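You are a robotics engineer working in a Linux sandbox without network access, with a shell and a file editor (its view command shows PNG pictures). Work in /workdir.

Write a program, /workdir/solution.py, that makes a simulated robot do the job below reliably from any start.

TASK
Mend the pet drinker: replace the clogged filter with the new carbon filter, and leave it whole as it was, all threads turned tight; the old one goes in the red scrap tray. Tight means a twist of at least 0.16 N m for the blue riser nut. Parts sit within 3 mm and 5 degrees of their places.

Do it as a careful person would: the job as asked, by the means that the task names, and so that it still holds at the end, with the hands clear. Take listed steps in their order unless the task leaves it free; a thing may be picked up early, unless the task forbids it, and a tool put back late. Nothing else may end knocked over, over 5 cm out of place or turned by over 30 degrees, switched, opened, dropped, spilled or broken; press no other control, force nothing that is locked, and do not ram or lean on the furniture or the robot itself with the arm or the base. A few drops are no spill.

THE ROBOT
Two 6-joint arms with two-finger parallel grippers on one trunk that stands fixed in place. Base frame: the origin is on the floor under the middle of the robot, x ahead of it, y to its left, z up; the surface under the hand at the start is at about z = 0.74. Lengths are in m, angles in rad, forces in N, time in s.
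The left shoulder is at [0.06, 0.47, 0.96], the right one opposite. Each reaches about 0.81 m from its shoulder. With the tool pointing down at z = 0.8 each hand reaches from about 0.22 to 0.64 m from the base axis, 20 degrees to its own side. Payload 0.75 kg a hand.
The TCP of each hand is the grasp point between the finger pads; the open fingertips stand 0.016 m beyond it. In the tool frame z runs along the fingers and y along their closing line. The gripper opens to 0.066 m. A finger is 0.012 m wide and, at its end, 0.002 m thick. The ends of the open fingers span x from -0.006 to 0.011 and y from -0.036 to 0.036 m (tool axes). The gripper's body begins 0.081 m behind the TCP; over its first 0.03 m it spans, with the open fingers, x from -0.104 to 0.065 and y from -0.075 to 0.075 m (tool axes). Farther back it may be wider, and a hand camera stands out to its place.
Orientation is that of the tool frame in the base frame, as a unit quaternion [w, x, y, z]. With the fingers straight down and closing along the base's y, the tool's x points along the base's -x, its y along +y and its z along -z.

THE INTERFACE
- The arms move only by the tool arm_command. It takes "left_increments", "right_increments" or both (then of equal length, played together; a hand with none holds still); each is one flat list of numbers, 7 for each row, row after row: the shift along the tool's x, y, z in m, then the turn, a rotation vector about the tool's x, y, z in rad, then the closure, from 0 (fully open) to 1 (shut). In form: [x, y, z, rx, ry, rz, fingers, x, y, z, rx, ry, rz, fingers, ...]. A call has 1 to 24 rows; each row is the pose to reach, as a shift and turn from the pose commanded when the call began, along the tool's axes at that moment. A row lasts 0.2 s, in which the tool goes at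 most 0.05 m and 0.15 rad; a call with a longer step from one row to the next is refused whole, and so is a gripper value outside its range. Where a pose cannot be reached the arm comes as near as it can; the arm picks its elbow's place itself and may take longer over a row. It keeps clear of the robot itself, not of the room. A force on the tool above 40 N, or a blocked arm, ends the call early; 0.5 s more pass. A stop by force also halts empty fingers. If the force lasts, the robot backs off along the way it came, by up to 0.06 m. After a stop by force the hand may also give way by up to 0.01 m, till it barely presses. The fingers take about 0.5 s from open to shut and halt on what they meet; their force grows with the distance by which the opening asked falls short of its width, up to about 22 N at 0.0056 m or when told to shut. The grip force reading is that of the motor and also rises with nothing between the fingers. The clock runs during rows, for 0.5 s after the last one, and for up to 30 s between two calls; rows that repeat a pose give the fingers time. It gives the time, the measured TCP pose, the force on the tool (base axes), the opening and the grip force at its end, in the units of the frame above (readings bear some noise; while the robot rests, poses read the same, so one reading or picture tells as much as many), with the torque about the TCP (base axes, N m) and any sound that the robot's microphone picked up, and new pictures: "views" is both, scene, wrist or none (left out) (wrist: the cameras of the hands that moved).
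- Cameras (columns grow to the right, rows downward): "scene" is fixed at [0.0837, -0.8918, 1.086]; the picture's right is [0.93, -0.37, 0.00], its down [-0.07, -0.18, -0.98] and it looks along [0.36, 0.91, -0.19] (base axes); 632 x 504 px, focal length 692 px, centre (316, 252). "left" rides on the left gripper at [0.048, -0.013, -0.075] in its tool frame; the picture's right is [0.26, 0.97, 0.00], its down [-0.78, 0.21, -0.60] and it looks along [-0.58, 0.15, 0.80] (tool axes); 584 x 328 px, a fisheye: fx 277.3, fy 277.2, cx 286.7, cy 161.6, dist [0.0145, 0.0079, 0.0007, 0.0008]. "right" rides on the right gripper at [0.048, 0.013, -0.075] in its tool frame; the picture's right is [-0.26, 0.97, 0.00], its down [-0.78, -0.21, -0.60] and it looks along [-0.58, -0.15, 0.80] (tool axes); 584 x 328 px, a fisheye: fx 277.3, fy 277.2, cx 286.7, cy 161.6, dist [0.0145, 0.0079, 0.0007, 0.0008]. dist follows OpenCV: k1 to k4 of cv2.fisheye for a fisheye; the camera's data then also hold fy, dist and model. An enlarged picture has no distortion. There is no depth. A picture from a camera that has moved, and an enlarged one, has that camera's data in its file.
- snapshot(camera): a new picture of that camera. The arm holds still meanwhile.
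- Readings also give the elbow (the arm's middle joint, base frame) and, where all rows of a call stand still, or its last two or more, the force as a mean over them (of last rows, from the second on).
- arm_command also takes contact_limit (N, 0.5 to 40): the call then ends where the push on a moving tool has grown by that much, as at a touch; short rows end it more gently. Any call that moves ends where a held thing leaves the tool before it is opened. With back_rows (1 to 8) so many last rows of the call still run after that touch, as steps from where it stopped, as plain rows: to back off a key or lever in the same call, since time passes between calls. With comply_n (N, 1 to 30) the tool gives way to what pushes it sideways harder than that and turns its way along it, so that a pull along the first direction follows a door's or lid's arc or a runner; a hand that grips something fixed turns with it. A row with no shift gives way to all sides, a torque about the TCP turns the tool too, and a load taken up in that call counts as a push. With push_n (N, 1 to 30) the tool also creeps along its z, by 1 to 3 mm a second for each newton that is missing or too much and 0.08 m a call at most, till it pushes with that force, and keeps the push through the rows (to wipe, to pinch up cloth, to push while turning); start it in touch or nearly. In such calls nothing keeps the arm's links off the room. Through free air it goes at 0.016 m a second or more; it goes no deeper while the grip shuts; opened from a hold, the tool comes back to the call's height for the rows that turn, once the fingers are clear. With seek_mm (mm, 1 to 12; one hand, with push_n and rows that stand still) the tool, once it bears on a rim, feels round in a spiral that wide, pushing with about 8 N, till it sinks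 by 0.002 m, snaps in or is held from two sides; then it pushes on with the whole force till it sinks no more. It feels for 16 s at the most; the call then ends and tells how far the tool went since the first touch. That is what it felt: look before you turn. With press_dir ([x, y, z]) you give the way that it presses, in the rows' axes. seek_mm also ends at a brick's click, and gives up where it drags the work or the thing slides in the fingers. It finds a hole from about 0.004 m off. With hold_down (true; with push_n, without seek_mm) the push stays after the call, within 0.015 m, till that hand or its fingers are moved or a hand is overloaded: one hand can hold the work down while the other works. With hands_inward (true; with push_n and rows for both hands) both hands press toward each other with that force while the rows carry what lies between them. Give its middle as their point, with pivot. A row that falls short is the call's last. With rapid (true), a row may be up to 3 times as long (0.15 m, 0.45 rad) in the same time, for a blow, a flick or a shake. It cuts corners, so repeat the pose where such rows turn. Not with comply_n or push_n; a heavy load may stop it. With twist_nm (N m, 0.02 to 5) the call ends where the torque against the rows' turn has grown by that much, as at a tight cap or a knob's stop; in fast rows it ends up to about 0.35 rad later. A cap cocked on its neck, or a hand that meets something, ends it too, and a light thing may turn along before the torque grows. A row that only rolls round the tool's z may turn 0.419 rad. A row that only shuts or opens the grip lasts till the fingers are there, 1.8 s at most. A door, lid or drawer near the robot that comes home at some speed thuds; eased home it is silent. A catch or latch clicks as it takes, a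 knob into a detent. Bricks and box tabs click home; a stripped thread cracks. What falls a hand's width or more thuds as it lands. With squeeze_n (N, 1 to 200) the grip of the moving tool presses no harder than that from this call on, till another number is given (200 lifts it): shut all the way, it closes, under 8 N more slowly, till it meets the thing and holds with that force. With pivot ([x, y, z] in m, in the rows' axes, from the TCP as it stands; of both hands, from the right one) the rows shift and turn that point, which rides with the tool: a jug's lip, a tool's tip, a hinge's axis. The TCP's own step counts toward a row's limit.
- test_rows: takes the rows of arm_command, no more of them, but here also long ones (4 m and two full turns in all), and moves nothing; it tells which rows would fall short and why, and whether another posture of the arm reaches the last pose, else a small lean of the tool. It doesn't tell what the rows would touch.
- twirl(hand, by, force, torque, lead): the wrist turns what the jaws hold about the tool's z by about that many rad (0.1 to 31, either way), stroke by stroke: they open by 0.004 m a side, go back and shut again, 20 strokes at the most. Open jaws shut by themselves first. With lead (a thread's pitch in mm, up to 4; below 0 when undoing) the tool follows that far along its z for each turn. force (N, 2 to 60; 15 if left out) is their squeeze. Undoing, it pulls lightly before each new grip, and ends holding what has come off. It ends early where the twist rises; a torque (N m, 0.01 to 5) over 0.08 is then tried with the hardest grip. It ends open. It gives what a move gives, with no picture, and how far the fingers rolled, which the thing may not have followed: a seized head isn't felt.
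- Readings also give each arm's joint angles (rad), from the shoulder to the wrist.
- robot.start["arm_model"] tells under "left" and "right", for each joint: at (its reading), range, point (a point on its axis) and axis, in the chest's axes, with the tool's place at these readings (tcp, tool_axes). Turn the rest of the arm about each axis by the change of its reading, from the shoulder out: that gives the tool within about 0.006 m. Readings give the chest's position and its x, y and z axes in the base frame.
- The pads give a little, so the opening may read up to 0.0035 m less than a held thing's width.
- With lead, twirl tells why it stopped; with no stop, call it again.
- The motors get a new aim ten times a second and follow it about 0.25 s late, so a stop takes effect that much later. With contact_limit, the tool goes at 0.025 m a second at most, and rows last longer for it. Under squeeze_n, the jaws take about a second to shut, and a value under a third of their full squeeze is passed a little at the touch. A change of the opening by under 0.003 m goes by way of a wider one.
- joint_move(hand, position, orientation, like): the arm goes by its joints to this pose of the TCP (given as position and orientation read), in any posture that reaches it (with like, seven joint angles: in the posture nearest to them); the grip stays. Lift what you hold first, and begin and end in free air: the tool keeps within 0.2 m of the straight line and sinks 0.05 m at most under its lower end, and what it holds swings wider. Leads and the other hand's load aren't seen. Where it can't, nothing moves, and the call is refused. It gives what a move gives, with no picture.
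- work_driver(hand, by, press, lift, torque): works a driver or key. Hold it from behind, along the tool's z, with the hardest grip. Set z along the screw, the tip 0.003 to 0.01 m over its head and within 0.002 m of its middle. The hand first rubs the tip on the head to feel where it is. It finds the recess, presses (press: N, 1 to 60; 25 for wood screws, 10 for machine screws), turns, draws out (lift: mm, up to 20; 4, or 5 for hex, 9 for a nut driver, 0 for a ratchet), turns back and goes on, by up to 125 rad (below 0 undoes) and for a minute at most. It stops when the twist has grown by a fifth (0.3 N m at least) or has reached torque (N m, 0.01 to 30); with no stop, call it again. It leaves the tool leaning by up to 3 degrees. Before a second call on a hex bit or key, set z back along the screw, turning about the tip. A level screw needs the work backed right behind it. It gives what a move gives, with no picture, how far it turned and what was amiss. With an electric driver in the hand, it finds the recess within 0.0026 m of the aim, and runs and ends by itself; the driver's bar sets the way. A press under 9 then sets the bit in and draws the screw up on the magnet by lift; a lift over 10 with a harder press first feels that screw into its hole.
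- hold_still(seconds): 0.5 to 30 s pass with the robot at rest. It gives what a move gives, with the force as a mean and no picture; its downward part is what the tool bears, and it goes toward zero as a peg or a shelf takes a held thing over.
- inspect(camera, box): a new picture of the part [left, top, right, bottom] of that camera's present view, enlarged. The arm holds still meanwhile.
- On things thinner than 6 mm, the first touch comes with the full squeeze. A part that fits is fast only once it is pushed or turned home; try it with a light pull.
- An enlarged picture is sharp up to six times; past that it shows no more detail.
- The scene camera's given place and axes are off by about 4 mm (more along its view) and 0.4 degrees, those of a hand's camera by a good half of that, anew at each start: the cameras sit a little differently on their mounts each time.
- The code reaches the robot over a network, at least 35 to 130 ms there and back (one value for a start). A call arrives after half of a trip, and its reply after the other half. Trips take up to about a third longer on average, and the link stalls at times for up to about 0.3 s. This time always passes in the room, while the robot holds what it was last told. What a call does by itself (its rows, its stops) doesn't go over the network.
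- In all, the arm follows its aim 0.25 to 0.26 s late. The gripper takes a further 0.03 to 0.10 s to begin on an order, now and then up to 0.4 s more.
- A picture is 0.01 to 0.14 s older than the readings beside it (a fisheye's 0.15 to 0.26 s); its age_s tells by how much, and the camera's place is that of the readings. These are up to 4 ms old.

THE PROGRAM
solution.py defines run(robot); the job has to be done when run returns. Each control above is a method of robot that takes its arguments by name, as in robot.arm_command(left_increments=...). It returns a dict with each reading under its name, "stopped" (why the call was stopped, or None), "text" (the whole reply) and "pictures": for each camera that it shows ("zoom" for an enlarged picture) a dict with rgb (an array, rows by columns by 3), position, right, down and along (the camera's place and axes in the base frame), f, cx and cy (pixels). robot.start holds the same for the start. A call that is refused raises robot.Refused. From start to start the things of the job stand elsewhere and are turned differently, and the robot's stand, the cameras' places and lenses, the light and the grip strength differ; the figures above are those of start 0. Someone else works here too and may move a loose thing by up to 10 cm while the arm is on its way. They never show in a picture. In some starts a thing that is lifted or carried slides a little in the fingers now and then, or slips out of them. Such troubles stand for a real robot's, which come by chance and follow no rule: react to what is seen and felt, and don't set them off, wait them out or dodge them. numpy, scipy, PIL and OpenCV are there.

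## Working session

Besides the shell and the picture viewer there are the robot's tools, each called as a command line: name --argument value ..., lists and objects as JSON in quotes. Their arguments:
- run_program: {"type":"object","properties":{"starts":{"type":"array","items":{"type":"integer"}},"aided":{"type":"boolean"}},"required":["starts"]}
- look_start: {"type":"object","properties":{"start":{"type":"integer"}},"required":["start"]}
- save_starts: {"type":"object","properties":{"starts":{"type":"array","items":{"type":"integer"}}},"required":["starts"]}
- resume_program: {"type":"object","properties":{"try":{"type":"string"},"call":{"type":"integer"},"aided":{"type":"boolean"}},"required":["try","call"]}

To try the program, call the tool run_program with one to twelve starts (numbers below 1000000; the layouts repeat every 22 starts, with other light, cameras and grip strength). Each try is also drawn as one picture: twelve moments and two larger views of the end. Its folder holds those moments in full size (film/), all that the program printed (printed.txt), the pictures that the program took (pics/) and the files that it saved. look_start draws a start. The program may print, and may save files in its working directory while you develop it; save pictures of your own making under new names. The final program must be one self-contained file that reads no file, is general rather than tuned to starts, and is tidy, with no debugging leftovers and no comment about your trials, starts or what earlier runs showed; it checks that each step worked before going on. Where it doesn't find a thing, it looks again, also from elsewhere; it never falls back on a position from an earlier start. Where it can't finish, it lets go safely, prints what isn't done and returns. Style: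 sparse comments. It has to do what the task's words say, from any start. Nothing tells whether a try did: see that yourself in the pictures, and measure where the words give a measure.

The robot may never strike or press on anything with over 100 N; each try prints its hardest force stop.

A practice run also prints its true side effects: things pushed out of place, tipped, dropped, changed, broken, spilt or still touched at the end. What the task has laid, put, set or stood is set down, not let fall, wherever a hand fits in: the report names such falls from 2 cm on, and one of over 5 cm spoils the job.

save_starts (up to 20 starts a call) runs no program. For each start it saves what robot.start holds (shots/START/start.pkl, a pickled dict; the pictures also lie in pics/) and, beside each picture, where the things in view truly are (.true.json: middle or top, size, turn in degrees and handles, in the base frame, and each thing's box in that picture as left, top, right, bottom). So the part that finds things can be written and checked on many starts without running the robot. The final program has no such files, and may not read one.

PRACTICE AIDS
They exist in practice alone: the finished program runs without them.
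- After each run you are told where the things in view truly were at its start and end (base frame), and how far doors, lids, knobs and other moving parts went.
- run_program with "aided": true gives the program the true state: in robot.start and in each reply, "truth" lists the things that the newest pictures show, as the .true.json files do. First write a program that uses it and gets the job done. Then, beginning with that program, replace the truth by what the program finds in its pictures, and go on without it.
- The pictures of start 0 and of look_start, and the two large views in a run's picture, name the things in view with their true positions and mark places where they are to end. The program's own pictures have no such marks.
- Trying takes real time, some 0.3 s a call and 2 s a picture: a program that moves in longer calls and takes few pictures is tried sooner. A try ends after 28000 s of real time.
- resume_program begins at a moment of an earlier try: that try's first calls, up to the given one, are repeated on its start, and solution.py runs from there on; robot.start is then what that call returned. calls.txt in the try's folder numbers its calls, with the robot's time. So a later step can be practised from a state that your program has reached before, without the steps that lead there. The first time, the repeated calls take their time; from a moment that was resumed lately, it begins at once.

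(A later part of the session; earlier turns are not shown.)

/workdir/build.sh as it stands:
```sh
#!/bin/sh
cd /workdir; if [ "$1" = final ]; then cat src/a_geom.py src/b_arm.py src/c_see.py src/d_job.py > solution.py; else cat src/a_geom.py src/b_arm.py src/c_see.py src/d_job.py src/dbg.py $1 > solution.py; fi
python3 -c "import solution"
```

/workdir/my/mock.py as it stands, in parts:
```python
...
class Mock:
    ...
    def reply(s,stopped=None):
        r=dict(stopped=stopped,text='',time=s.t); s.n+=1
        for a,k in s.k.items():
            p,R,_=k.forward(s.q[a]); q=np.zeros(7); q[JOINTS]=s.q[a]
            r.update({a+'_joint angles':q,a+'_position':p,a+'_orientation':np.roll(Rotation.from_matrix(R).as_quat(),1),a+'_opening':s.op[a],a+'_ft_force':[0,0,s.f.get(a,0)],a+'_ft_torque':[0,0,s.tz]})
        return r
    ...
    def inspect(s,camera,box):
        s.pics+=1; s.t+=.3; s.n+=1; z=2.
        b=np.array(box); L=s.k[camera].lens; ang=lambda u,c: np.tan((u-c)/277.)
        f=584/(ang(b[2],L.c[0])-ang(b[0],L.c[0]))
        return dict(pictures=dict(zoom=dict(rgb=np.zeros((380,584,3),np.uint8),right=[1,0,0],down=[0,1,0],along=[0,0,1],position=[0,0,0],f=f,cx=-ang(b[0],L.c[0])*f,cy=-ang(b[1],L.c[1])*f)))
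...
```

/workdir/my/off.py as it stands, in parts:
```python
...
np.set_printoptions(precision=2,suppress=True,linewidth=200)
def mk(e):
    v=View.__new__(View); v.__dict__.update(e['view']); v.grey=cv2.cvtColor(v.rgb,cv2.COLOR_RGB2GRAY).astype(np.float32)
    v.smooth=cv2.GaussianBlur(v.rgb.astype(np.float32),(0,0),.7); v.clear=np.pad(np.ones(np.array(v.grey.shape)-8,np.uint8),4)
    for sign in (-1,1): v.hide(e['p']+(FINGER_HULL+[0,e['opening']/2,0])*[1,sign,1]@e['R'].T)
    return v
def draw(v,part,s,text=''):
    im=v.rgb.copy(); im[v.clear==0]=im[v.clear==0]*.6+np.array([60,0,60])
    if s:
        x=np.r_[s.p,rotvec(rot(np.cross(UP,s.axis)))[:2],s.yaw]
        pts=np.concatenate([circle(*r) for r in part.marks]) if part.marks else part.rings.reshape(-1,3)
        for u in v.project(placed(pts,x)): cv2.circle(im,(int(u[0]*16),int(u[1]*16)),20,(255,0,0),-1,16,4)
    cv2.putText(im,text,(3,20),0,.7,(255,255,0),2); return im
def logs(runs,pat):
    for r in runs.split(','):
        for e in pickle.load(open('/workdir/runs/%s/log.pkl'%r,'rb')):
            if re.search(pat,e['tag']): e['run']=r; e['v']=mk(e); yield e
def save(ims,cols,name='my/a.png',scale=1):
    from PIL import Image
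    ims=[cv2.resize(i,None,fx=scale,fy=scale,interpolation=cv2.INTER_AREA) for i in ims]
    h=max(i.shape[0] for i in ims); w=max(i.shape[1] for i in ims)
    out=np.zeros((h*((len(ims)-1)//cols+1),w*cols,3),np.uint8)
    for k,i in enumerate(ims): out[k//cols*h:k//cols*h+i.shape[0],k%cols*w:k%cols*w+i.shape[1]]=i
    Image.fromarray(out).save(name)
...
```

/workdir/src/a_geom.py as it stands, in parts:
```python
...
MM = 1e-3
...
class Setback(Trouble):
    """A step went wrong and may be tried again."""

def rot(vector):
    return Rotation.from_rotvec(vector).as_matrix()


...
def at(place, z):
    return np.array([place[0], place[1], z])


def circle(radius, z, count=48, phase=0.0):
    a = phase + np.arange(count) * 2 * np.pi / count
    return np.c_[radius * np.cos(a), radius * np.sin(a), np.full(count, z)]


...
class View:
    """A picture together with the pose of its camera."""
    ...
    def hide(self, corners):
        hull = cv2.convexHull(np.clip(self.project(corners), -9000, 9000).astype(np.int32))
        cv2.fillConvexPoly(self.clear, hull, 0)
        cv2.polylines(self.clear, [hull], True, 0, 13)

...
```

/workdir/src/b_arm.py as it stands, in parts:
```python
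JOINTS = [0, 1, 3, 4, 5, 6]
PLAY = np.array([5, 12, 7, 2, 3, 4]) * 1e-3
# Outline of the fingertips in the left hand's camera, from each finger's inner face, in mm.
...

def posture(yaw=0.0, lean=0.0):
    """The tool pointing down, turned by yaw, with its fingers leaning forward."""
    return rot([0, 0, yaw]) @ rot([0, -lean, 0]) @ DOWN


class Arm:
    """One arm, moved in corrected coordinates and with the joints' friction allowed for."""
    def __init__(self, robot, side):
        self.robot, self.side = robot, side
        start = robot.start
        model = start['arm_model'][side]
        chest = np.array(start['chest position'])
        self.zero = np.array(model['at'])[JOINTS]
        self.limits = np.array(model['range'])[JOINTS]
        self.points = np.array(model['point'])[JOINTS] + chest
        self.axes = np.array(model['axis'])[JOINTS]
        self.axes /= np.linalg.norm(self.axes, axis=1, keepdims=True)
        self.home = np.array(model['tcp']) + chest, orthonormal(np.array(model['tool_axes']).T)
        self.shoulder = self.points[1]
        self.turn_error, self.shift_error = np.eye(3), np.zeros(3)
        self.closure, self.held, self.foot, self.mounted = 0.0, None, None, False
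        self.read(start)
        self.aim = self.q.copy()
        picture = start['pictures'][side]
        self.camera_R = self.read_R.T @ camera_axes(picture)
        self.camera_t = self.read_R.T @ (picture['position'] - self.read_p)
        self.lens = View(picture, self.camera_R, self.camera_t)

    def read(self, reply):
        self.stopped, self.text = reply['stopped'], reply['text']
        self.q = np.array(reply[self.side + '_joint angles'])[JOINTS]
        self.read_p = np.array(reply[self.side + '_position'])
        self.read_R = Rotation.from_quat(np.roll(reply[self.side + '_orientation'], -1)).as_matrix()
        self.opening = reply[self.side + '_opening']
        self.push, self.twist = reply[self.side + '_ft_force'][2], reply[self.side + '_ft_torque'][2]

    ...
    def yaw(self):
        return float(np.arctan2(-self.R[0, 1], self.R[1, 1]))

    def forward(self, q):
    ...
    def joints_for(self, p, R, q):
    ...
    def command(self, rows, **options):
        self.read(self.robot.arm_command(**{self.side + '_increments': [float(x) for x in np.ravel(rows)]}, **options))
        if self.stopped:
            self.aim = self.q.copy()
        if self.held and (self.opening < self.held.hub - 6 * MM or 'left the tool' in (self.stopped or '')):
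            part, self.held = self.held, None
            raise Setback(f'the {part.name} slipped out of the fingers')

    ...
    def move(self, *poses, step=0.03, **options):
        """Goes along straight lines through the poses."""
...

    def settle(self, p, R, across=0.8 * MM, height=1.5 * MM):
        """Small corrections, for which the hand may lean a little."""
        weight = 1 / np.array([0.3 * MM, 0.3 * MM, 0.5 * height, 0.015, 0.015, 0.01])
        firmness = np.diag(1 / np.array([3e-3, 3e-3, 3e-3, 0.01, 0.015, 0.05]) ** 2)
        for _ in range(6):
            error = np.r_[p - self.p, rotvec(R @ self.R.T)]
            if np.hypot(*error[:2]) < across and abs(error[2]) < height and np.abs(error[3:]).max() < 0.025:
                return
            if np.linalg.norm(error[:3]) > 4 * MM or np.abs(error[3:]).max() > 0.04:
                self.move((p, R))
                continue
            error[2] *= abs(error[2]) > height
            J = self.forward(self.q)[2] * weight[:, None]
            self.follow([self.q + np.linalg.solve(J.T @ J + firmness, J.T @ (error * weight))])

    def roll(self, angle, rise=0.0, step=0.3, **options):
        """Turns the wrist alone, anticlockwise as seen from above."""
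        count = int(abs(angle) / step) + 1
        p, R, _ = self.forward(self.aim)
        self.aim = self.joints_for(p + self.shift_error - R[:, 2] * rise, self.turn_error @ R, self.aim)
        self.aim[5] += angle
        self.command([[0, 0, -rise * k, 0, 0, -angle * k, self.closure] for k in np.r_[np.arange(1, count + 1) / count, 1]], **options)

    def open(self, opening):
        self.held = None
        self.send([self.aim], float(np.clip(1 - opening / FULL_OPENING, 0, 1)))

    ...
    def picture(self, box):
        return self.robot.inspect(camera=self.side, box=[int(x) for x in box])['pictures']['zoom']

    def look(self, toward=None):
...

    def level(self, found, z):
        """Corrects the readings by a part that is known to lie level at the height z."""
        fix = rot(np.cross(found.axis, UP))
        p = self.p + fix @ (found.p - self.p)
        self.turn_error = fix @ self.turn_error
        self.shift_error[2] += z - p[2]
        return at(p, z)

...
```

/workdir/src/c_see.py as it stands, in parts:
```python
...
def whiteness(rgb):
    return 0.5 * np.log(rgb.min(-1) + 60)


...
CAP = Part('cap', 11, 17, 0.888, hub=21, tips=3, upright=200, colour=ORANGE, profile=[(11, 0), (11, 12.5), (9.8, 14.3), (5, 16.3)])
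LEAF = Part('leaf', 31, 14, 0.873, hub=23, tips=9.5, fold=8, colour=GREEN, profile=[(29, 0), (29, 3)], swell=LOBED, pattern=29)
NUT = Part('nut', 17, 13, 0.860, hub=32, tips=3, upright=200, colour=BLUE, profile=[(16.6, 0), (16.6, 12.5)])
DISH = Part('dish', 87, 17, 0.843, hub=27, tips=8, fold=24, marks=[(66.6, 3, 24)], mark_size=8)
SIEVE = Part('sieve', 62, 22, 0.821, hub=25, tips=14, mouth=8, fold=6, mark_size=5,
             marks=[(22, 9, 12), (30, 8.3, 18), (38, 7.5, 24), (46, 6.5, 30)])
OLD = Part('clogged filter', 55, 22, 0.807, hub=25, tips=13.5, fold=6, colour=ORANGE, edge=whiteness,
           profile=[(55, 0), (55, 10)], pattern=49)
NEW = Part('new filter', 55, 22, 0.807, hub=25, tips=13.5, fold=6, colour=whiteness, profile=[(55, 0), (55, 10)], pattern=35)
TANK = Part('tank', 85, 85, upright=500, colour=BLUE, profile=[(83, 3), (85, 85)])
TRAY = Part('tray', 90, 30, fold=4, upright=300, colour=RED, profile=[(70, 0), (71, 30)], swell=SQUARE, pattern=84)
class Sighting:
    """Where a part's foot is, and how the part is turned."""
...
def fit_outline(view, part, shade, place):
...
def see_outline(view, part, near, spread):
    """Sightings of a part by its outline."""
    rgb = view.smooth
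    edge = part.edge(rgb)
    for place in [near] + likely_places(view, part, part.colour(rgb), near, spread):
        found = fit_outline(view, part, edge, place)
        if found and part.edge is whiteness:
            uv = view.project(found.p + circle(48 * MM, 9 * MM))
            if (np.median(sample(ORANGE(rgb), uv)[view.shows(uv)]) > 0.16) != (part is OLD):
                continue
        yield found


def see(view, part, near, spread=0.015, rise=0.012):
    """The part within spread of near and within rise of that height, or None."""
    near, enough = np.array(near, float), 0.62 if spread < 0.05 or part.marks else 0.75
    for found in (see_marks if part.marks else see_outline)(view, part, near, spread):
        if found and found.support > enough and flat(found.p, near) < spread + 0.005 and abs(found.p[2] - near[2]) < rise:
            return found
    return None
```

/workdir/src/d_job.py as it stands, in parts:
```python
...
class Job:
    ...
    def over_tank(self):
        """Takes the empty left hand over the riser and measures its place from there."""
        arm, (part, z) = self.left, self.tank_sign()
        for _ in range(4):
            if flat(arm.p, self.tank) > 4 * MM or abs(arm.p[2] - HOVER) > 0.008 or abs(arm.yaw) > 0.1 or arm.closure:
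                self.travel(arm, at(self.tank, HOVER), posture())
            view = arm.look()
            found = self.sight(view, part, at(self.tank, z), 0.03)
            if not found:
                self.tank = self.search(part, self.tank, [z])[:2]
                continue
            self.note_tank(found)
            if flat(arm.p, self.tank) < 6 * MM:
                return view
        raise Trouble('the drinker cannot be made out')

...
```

```bash
cd /workdir; cat > my/j2.py <<'EOF'
import pickle,sys
exec(open('/workdir/my/off.py').read())
class Rb: pass
np.set_printoptions(precision=1,suppress=True,linewidth=200,formatter={'float':lambda x:'%6.2f'%x})
for n in (9,19,0,16):
    r=Rb(); r.start=pickle.load(open('/workdir/shots/%d/start.pkl'%n,'rb')); r.start.setdefault('text','')
    a=Arm(r,'left'); J=pickle.load(open('/workdir/runs/014_start%d/jlog.pkl'%n,'rb'))
    p,R,_=a.forward(a.q); aim=a.q.copy(); q=aim.copy(); D=[]
    for k,e in enumerate(J):
        A=[]
        for row in e['rows']: aim=a.joints_for(p+R@row[:3],R@rot(row[3:6]),aim); A.append(aim)
        p,R=p+R@row[:3],R@rot(row[3:6]); D.append((np.array(A),e['q']))
    def sim(x):
        play,off=np.abs(x[:6])*1e-3,x[6:]*1e-3; res=[]
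        q=D[0][1]
        for A,q1 in D[1:]:
            for aim in A: q=np.clip(q,aim-off-play,aim-off+play)
            Jm=a.forward(q1)[2]; res.append(Jm@(q1-q)*1e3); q=q1
        return np.array(res)
    off=np.median([A[-1]-q for A,q in D],0)*1e3
    w=np.array([1,1,.5,.1,.1,.1])
    f=least_squares(lambda x:(sim(x)*w).ravel(),np.r_[PLAY*1e3,off],diff_step=.02,x_scale=1)
    res=sim(f.x); print(n,'play',np.abs(f.x[:6]),'off',f.x[6:]); print('   std',res.std(0),'ac1',np.array([np.corrcoef(res[1:,i],res[:-1,i])[0,1] for i in range(6)]))
    t=np.arange(len(res)); 
    for i in range(3): print('   ',' '.join('%.1f'%x for x in res[:44,i]))
EOF
python3 my/j2.py
```

```text
9 play [  4.74   8.44  10.53   0.90   3.51   4.80] off [ -0.02 -15.63  14.38  -3.58 -10.54   0.77]
   std [  0.77   0.78   2.75   3.09   4.35   1.97] ac1 [  0.07   0.26   0.06   0.12   0.05   0.11]
    -1.1 -0.3 0.4 0.1 0.8 -0.2 0.5 -0.1 -0.2 1.8 -0.8 -0.4 0.6 0.9 -1.0 -1.1 -1.1 -0.1 1.3 0.6 -0.5 0.3 0.5 -0.2 0.5 -0.2 -0.9 1.2 -0.7 0.5 -0.2 -0.4 0.0 1.1 0.8 -0.4 0.1 -1.1 -0.7 -0.7 0.0 -0.3 0.2 0.8
    -1.9 -0.4 -0.1 0.5 -0.5 0.5 0.4 0.7 0.3 0.5 -2.0 -0.2 0.1 -0.3 0.2 -0.6 -0.5 0.9 0.7 -0.4 -1.2 0.5 1.3 0.4 0.5 0.1 -0.7 -0.6 1.4 1.9 -0.7 -1.1 -0.2 -0.4 -0.9 -1.1 -0.2 0.9 -0.1 -0.0 -0.9 -0.1 0.1 0.5
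    5.4 0.4 -2.5 -1.9 -0.1 3.4 1.3 -1.8 -4.6 -1.2 4.1 -0.6 0.7 1.6 0.5 1.5 1.5 -0.8 -2.0 -2.9 6.2 0.9 -6.3 -4.1 1.2 3.1 -0.4 0.5 -2.0 -1.4 4.4 0.0 -1.7 -1.9 -0.9 5.4 -0.4 -3.6 -2.4 -3.4 6.2 0.3 0.8 -0.4
19 play [  3.89  10.51   5.41   0.85   0.74   4.83] off [ -0.37 -24.50  26.17  -3.90 -14.91  -1.08]
   std [  0.88   0.86   2.85   3.23   4.91   2.14] ac1 [  0.28   0.09   0.17   0.09   0.20   0.07]
    -0.9 1.0 0.4 0.7 0.8 0.7 0.3 -1.6 0.5 0.5 -0.6 1.0 -0.5 -0.0 -0.2 -0.7 -0.3 0.3 2.1 0.6 -0.2 0.6 1.1 1.0 0.6 2.7 1.7 -0.3 0.5 -1.7 -0.9 0.1 0.4 1.2 0.3 -0.4 1.0 1.3 0.4 -0.2 0.1 -1.8 -1.6 -0.6
    2.0 1.2 1.2 0.3 -0.1 0.4 -1.1 -0.4 0.1 1.0 -1.3 0.2 -0.2 -0.1 0.3 -0.2 0.4 -0.6 -1.2 -0.4 -0.9 0.2 -0.3 1.3 -0.4 0.7 0.3 0.6 1.6 -1.5 -2.1 -0.6 0.5 -0.7 -0.0 -1.2 1.1 0.9 -1.0 -0.1 -0.5 -0.0 0.4 1.1
    -5.4 -1.4 -1.2 -0.6 -0.5 3.5 3.3 -2.0 0.2 -0.6 -3.0 -1.5 -2.1 0.1 -2.2 2.5 1.1 0.5 0.9 -0.9 6.9 -1.5 5.0 8.1 4.6 0.6 -2.0 -1.0 -1.9 -3.2 7.2 2.6 -1.7 0.6 -0.0 -1.9 -0.6 1.9 -1.0 -3.4 4.5 -1.6 -1.7 0.4
0 play [  5.42  10.92   6.69   1.59   2.77   3.80] off [  0.74 -16.10  21.93  -5.18 -11.27   1.55]
   std [  0.52   0.53   2.69   4.28   3.62   2.11] ac1 [  0.02   0.12   0.04   0.12   0.16  -0.06]
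    0.0 -0.2 -0.1 -0.3 0.4 -0.2 -0.4 0.2 0.8 0.1 -1.2 0.3 0.1 -0.0 -0.6 0.3 0.2 -0.0 -0.1 0.2 0.5 0.4 -0.2 0.4 0.5 -0.4 -0.1 -0.4 -0.2 0.5 0.6 -0.1 0.6 0.2 1.2 0.2 -0.2 0.5 -0.6 0.1 -1.0 -0.2 -0.3 -2.4
    0.2 0.3 0.2 0.4 -0.1 -0.7 0.1 0.3 0.8 0.3 -0.6 0.2 0.4 0.5 -0.2 0.5 0.3 1.9 -0.3 -0.9 -0.1 0.3 0.1 0.2 -0.5 -0.8 -0.0 -1.1 0.3 0.9 0.1 0.1 0.2 -0.6 -0.8 0.1 0.8 0.3 0.0 0.0 -0.6 -0.8 -0.0 1.4
    2.2 -0.5 -2.8 -0.8 0.7 2.6 -1.8 -3.6 -0.7 -3.9 6.2 1.2 -2.9 -0.3 0.4 1.4 -0.7 -2.7 0.9 0.6 9.8 1.9 -3.6 -3.4 -0.3 6.1 -0.8 0.7 -1.0 -2.4 4.7 -1.2 1.4 2.0 3.4 4.5 -0.2 -2.7 -2.7 -2.7 5.7 0.7 -2.9 -2.6
16 play [  3.64  11.57   8.32   1.04   1.98   5.08] off [ -1.05  -6.47   0.07  -0.36   0.37   0.31]
   std [  0.69   0.69   0.88   2.16   2.44   2.04] ac1 [  0.58   0.26   0.39  -0.08   0.20   0.06]
    0.1 -0.2 -0.6 0.3 0.5 0.4 0.6 0.6 0.7 0.8 -0.0 0.4 0.2 0.5 0.1 0.1 0.4 0.3 0.1 -0.9 0.6 0.7 0.5 -0.5 -0.1 -0.1 0.7 0.8 0.5 0.3 -0.5 0.8 0.2 0.0 -0.4 -0.4 0.0 0.6 0.9 1.3 1.1 -0.3 -0.7 -0.2
    0.3 0.6 1.1 -0.7 -0.1 -1.0 -1.2 0.9 0.1 0.5 -0.1 0.9 1.0 -0.7 -0.4 0.5 0.4 0.9 0.1 0.3 0.3 -0.3 1.2 -0.1 0.0 -0.0 0.0 0.1 -0.2 0.6 0.2 0.3 0.8 0.5 0.3 -1.7 0.1 0.2 -0.5 1.2 1.2 0.6 -0.4 0.8
    0.8 0.9 -0.5 0.5 1.0 0.6 1.0 0.5 -0.6 1.6 0.7 -0.0 -0.5 0.1 0.5 0.2 -0.1 -0.2 -0.7 1.1 -0.3 -0.5 0.3 -1.0 1.0 1.0 0.6 1.0 0.9 -0.3 2.2 0.6 0.0 -0.4 0.2 1.3 0.4 0.5 0.6 0.2 1.1 1.7 0.6 0.2
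```

```bash
cd /workdir; cp my/off.py my/off_old.py; python3 - <<'EOF'
s=open('my/off.py').read()
a=s.index('def mk(e)'); b=s.index('def draw')
s=s[:a]+'''PARTS={p.name:p for p in (CAP,LEAF,NUT,DISH,SIEVE,OLD,NEW,TANK,TRAY)}
def mk(e,ask):
    v=View.__new__(View); v.__dict__.update(e['view']); v.rgb=cv2.imdecode(v.rgb,1); v.grey=cv2.cvtColor(v.rgb,cv2.COLOR_RGB2GRAY).astype(np.float32)
    v.smooth=cv2.GaussianBlur(v.rgb.astype(np.float32),(0,0),.7); v.clear=np.unpackbits(ask['clear'])[:v.grey.size].reshape(v.grey.shape).copy()
    return v
def asks(pattern,test=lambda e,a:True):
    import glob
    for r in sorted(glob.glob('/workdir/runs/%s/log.pkl'%pattern)):
        for e in pickle.load(open(r,'rb')):
            for a in e['asks']:
                if test(e,a): a['run']=r.split('/')[-2]; a['n']=e['n']; a['tag']=e['tag']; yield mk(e,a),PARTS[a['part']],a
'''+s[b:]
a=s.index('def logs('); b=s.index('def save')
s=s[:a]+s[b:]
open('my/off.py','w').write(s)
EOF
cat > my/miss.py <<'EOF'
exec(open('/workdir/my/off.py').read())
pat,cond,cols,scale=sys.argv[1],sys.argv[2],int(sys.argv[3]),float(sys.argv[4])
ims=[]
for v,part,a in asks(pat,lambda e,a:eval(cond,dict(e=e,a=a,part=a['part'],n=e['n'],miss=a['found'] is None,np=np))):
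    f=see(v,part,a['near'],a['spread'],a['rise'])
    c=[s for s in (see_marks if part.marks else see_outline)(v,part,a['near'],a['spread']) if s]
    s=f or (max(c,key=lambda s:s.support) if c else Sighting(np.r_[a['near'],0,0,0],0))
    print(a['run'],a['n'],a['part'],bool(f),(s.p-a['near'])*1e3,'tilt %.1f sup %.2f'%(s.tilt,s.support))
    ims.append(draw(v,part,s,'%s %d %s'%(a['run'][9:],a['n'],'ok' if f else 'MISS')))
save(ims[:int(sys.argv[5]) if len(sys.argv)>5 else 12],cols,scale=scale)
EOF
python3 my/miss.py '013*' 'miss and part!="leaf" and n not in (285,330,357)' 3 0.9
```

```text
013_start0 264 tank False [0. 0. 0.] tilt 0.0 sup 0.00
013_start0 308 tank False [0. 0. 0.] tilt 0.0 sup 0.00
013_start1 12 new filter False [-1.    8.35 -5.17] tilt 4.8 sup 0.56
013_start1 16 new filter False [-1.6   4.68 -4.44] tilt 3.9 sup 0.58
013_start16 264 dish False [0. 0. 0.] tilt 0.0 sup 0.00
013_start3 272 tank False [0. 0. 0.] tilt 0.0 sup 0.00
013_start3 348 nut False [-0.03  0.22  0.54] tilt 0.1 sup 0.61
013_start9 172 clogged filter False [ 33.89 -48.25  -0.47] tilt 0.3 sup 1.00
013_start9 232 new filter True [-1.12 -0.4  -0.03] tilt 0.8 sup 1.00
013_start9 271 sieve False [0. 0. 0.] tilt 0.0 sup 0.00
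013_start9 314 dish False [0. 0. 0.] tilt 0.0 sup 0.00
```

View /workdir/my/a.png

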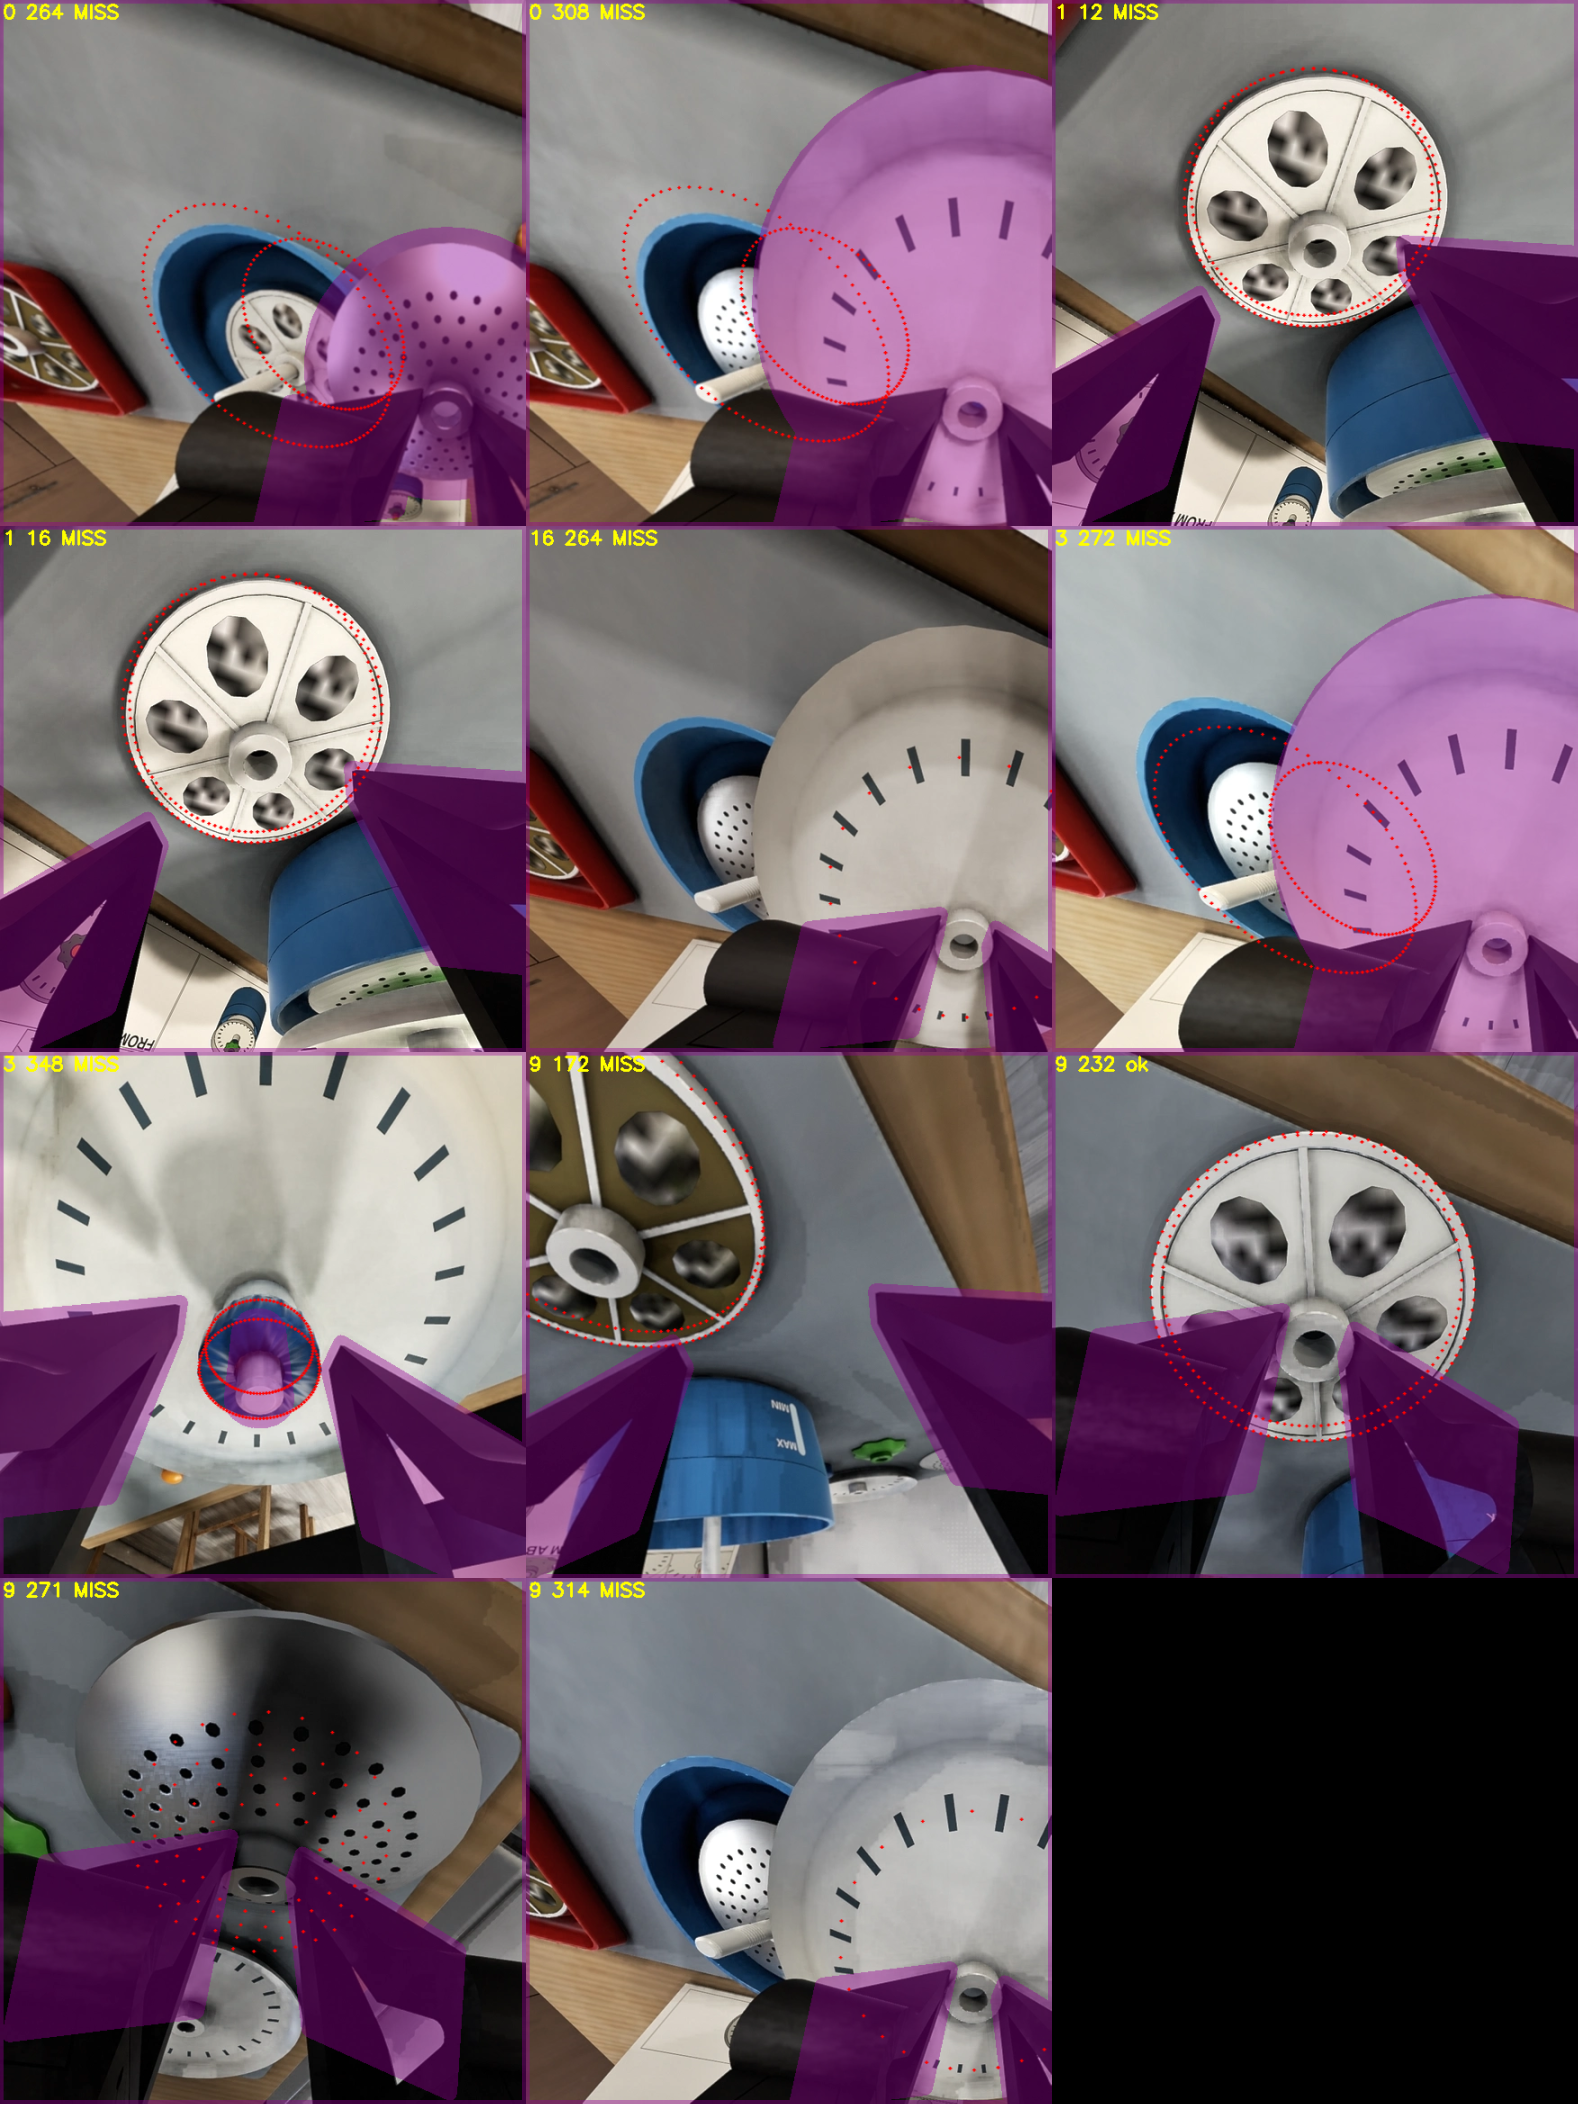

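```bash
cd /workdir; cat > my/drag.py <<'EOF'
import pickle,sys,glob,numpy as np
for r in sorted(glob.glob('/workdir/runs/%s/log.pkl'%sys.argv[1])):
    last=None; out=[]
    for e in pickle.load(open(r,'rb')):
        for a in e['asks']:
            T=a['truth']
            if T and (a['part']=='tank' or a['part']=='dish' and abs(T['centre'][2]-.8515)<.002):
                c=np.array(T['centre'][:2])*1e3
                if last is not None and np.abs(c-last).max()>.5: out.append('%d:%s%s'%(e['n'],e['tag'].replace('remove','rm'),np.round(c-last).astype(int).tolist()))
                last=c
    print(r.split('/')[-2],*out)
EOF
python3 my/drag.py '013*'; awk '/remove nut/{f=1} /remove dish/{f=0} f' runs/013_start0/trace.txt | sed 's/array//g' | cut -c1-160 | awk 'NR<32 || NR>72'
```

```text
013_start0 89:rm nut[-2, -1] 95:rm nut[-2, 1] 101:rm nut[-1, 2] 340:fit dish[1, 0] 365:fit nut[-1, 0] 376:fit nut[1, 0] 401:fit nut[0, -1] 423:fit nut[0, 1]
013_start1
013_start16 120:rm dish[0, -1] 138:rm sieve[0, 1] 277:fit dish[0, 1] 319:fit nut[0, -1] 327:fit nut[0, 1] 335:fit nut[0, -1]
013_start19
013_start3 96:rm nut[-1, 1] 104:rm nut[-1, 1] 147:rm sieve[0, -1] 309:fit dish[-1, 0]
013_start9 89:rm nut[-2, 0] 96:rm nut[0, 1] 134:rm sieve[0, -1] 325:fit dish[0, 1] 376:fit nut[-2, -2] 422:fit nut[-1, 0]
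 54   78 remove nut
 54   78   over_tank
 55   82       . l 14 [430.1  54.2 933.5] j7 0.83 op 65.8 F [-2.6, 3.5, -0.6] Tz -0.05
 56   82     see dish [429.8  52.9 843. ] (([ 0.1, -0.3, -0.3]), ([-0.2, -0. ]), 'yaw 2.8 sup 1.00') ([0.43, 0.052, 0.851], -90.0, 0) 0.1s
 56   82     see nut [429.9  52.6 865. ] (([ 0.8,  0.2, -5.2]), ([-0., -0.]), 'yaw -36.1 sup 0.96') ([0.43, 0.052, 0.866], -90.0, 0) 0.1s
 56   82   grip left nut [0.43, 0.053, 0.86] 
 57   84       . l 5 [430.6  51.7 889.2] j7 0.82 op 51.7 F [0.0, -0.2, 1.1] Tz 0.02
 58   85       . l 3 [430.9  53.2 881.8] j7 0.83 op 51.7 F [3.8, -4.4, 0.2] Tz -0.03
 59   86       . l 2 [429.1  54.2 881.5] j7 0.82 op 51.7 F [-0.1, -1.2, -0.6] Tz 0.03
 60   86       . l 2 [430.   53.1 881.7] j7 0.82 op 51.7 F [1.7, -1.3, -0.6] Tz 0.0
 61   88       . l 1 [430.1  52.6 881.8] j7 0.82 op 32.9 F [-1.5, 2.8, -0.1] Tz -0.05
 61   88   unscrew 0.86
 62   90       . l 9 [430.1  53.  881.9] j7 1.42 op 32.9 F [2.9, -2.4, 1.7] Tz -0.05
 63   92       . l 6 [429.1  53.  882.3] j7 2.85 op 32.9 F [0.3, -1.1, 0.9] Tz -0.04
 63   92   regrip_nut -2.85 0.86
 64   93       . l 1 [428.8  53.1 882.9] j7 2.86 op 52.0 F [-1.8, 1.5, -1.6] Tz -0.04
 65   98       . l 21 [430.3  51.3 884.2] j7 -2.84 op 52.0 F [2.8, -2.2, -0.2] Tz -0.01
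 66   98     see dish [429.9  52.6 843. ] (([-0.7, -0.1, -0.1]), ([-0.3,  0. ]), 'yaw 3.2 sup 0.89') ([0.43, 0.052, 0.852], -90.0, 0) 0.1s
 66   98     see nut [429.3  52.5 860.5] (([-1.4,  0.2, -0.4]), ([0., 0.]), 'yaw -15.7 sup 0.93') ([0.43, 0.052, 0.867], 26.0, 0) 0.1s
 67   99       . l 2 [429.5  51.2 882.9] j7 -2.84 op 52.0 F [1.9, -0.7, 1.4] Tz 0.06
 68  100       . l 2 [428.8  52.8 880.5] j7 -2.84 op 52.0 F [0.7, -0.4, 1.5] Tz -0.03
 69  101       . l 1 [428.6  52.6 880.4] j7 -2.84 op 32.7 F [-2.9, 2.5, -0.4] Tz -0.04
 70  105       . l 20 [429.   52.8 881.9] j7 2.85 op 32.7 F [2.7, -2.7, 7.5] Tz -0.06
 70  105   regrip_nut -2.85 0.862
 71  106       . l 1 [428.4  53.6 879.5] j7 2.85 op 51.8 F [-2.6, 3.0, -0.5] Tz 0.03
 72  111       . l 21 [428.8  53.2 879.3] j7 -2.84 op 51.8 F [0.6, 0.3, -0.6] Tz 0.01
 73  111     see dish [429.3  52.5 843. ] (([-0.2,  0.3, -0.1]), ([-0.3, -0.1]), 'yaw 3.0 sup 1.00') ([0.43, 0.052, 0.852], -90.0, 0) 0.1s
 73  111     see nut [429.   52.8 862.3] (([-1.3,  0.2, -0.3]), ([ 0., -0.]), 'yaw -5.0 sup 0.83') ([0.43, 0.052, 0.869], -8.0, 0) 0.1s
 74  112       . l 2 [427.5  53.5 879.3] j7 -2.85 op 51.8 F [0.7, -1.6, -0.4] Tz 0.0
 75  113       . l 2 [429.4  51.6 881.5] j7 -2.85 op 51.8 F [4.5, -4.9, -0.5] Tz 0.03
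 76  114       . l 2 [429.1  53.9 881.9] j7 -2.85 op 51.8 F [3.0, -4.0, -1.5] Tz 0.0
109  180     see dish [423.9  55.1 843. ] (([ 0.1, -0.2, -0.1]), ([-0.3, -0.1]), 'yaw 4.9 sup 0.93') ([0.425, 0.054, 0.852], -88.0, 0) 0.2s
109  180     see nut [424.   54.9 871.3] (([-1.2,  0.1, -0.3]), ([0., 0.]), 'yaw -14.6 sup 0.83') ([0.425, 0.054, 0.878], -174.0, 0) 0.2s
110  182       . l 2 [424.4  55.  891.5] j7 -2.84 op 52.1 F [3.5, -2.9, -1.3] Tz -0.05
111  183       . l 1 [423.9  54.7 891.4] j7 -2.83 op 32.4 F [2.9, -3.2, -0.7] Tz -0.04
112  187       . l 14 [423.1  55.4 893.8] j7 0.81 op 32.4 F [-1.0, 2.3, -1.8] Tz -0.03
113  188       . l 4 [422.9  55.6 897.1] j7 0.81 op 32.4 F [1.9, -2.4, -3.6] Tz 0.02
114  189       . l 4 [422.6  55.3 904.3] j7 0.81 op 32.4 F [1.3, -1.3, -1.9] Tz 0.01
115  191       . l 4 [424.   55.1 931.2] j7 0.81 op 32.4 F [-4.4, 3.9, -1.3] Tz -0.01
115  191   set_down left [0.45, 0.233, 0.749]
116  194       . l 14 [449.9 230.  811.4] j7 0.48 op 32.4 F [0.9, -0.7, 1.3] Tz -0.01
117  194     see nut [449.7 229.7 789.6] (([ 0.4, -0. ,  2.8]), ([ 0., -0.]), 'yaw -4.7 sup 1.00') ([0.45, 0.229, 0.799], 35.0, 2) 0.2s
118  196       . l 4 [449.  233.1 777. ] j7 0.48 op 32.4 F [0.8, -1.7, 2.0] Tz -0.02
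119  197       . l 5 [448.4 233.9 768.2] j7 0.48 op 32.4 F [-1.6, 1.2, 5.9] Tz 0.06
119  197   let_go left 0.806
120  198       . l 1 [447.7 234.2 766.1] j7 0.48 op 46.1 F [-3.2, 0.7, 4.0] Tz -0.01
121  200       . l 4 [448.5 234.2 808.4] j7 0.50 op 46.6 F [-0.6, 0.3, -2.8] Tz -0.05
122  200       . l 1 [448.8 234.2 809.4] j7 0.50 op 65.9 F [0.6, 0.3, -2.3] Tz -0.03
123  200     see nut [448.6 233.8 749. ] (([-0.2, -0.9,  2.5]), ([-0.,  0.]), 'yaw -22.9 sup 1.00') ([0.449, 0.233, 0.755], 35.0, 0) 0.2s
```

```bash
cd /workdir; cp -r src my/src_013; python3 - <<'EOF'
s=open('src/b_arm.py').read()
s=s.replace("PLAY = np.array([5, 12, 7, 2, 3, 4]) * 1e-3","PLAY = np.array([4, 10.5, 7, 1.2, 2.3, 4.5]) * 1e-3")
s=s.replace('''def posture(yaw=0.0, lean=0.0):''','''def yaw_of(R):
    return float(np.arctan2(-R[0, 1], R[1, 1]))


def posture(yaw=0.0, lean=0.0):''')
s=s.replace('''        return float(np.arctan2(-self.R[0, 1], self.R[1, 1]))
''','''        return yaw_of(self.R)

    @property
    def load(self):
        """Where the foot of the held part is."""
        return self.p + self.R @ self.foot
''')
s=s.replace('''self.closure, self.held, self.foot, self.mounted = 0.0, None, None, False
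''','''self.closure, self.held, self.foot, self.mounted, self.told = 0.0, None, None, False, ''
''')
s=s.replace("""        self.stopped, self.text = reply['stopped'], reply['text']
""","""        self.stopped = reply['stopped']
        self.told += reply['text']
""")
s=s.replace("""            raise Setback(f'the {part.name} slipped out of the fingers')""","""            raise Slip(f'the {part.name} slipped out of the fingers')""")
s=s.replace("across=0.8 * MM, height=1.5 * MM","across=MM, height=1.5 * MM")
s=s.replace("""        for _ in range(6):
            error = np.r_[p - self.p""","""        for _ in range(4):
            error = np.r_[p - self.p""")
s=s.replace("""            if np.linalg.norm(error[:3]) > 4 * MM or np.abs(error[3:]).max() > 0.04:
                self.move((p, R))
                continue
            error[2] *= abs(error[2]) > height
""","""            error[2] *= abs(error[2]) > height
            if np.linalg.norm(error[:3]) > 4 * MM or np.abs(error[3:]).max() > 0.04:
                self.move((self.p + error[:3], R))
                continue
""")
s=s.replace("np.linalg.solve(J.T @ J + firmness, J.T @ (error * weight))])","0.8 * np.linalg.solve(J.T @ J + firmness, J.T @ (error * weight))])")
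s=s.replace('''    def roll(self,''','''    def lower(self, place, firm=4.0, beyond=2 * MM, **options):
        """Lowers the held part's foot to the place, or until it bears on something. Tells whether it bears."""
        R, z = self.R, place[2]
        for _ in range(4):
            self.move((at(place, z - beyond) - R @ self.foot, R), step=0.003 + (self.load[2] - z) / 12, touching=True, **options)
            if self.push > firm or self.stopped:
                return True
            if self.load[2] < place[2]:
                break
            z -= max(self.load[2] - place[2], 1.5 * MM)
        return False

    def roll(self,''')
s=s.replace("""        return self.robot.inspect(camera=self.side, box=[int(x) for x in box])['pictures']['zoom']
""","""        reply = self.robot.inspect(camera=self.side, box=[int(x) for x in box])
        self.told += reply['text']
        return reply['pictures']['zoom']
""")
s=s.replace('''    def level(self, found, z):''','''    def hide_load(self, view):
        view.hide(self.load + np.r_[circle(self.held.radius, 0), circle(self.held.radius, 0.7 * self.held.height)])
        return view

    def level(self, found, z):''')
open('src/b_arm.py','w').write(s)
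s=open('src/a_geom.py').read()
s=s.replace('''def rot(vector):''','''class Slip(Setback):
    """The held part has left the fingers."""


def rot(vector):''')
open('src/a_geom.py','w').write(s)
s=open('src/c_see.py').read()
s=s.replace("    return 0.5 * np.log(rgb.min(-1) + 60)","    return 0.5 * np.log(cv2.morphologyEx(rgb.min(-1), cv2.MORPH_CLOSE, np.ones((5, 5), np.uint8)) + 60)")
s=s.replace("""        found = fit_outline(view, part, edge, place)
""","""        found = fit_outline(view, part, edge, place)
        if found and 0.3 < found.support < 0.9:
            found = max(found, fit_outline(view, part, edge, at(found.p, near[2])) or found, key=lambda s: s.support)
""")
open('src/c_see.py','w').write(s)
EOF
cat > my/re.py <<'EOF'
exec(open('/workdir/my/off.py').read())
import time
pat,cond=sys.argv[1],sys.argv[2]
for v,part,a in asks(pat,lambda e,a:eval(cond,dict(e=e,a=a,part=a['part'],n=e['n'],miss=a['found'] is None,np=np))):
    t=time.process_time(); f=see(v,part,a['near'],a['spread'],a['rise']); o=a['found']
    print(a['run'][4:],a['n'],a['part'],o and '%.2f t%.1f'%(o['support'],o['tilt']),'->',f and '%.2f t%.1f'%(f.support,f.tilt),f and o and np.round((f.p-o['p'])*1e3,1),'%.1fs'%(time.process_time()-t))
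EOF
python3 my/re.py '013*' '"filter" in part'
```

```text
Traceback (most recent call last):
  File "/workdir/my/re.py", line 1, in <module>
    exec(open('/workdir/my/off.py').read())
  File "<string>", line 1, in <module>
  File "/workdir/my/re.py", line 1, in <module>
    exec(open('/workdir/my/off.py').read())
  File "<string>", line 2, in <module>
  File "<string>", line 2, in <module>
AttributeError: module 're' has no attribute 'compile' (consider renaming '/workdir/my/re.py' since it has the same name as the standard library module named 're' and prevents importing that standard library module)
```

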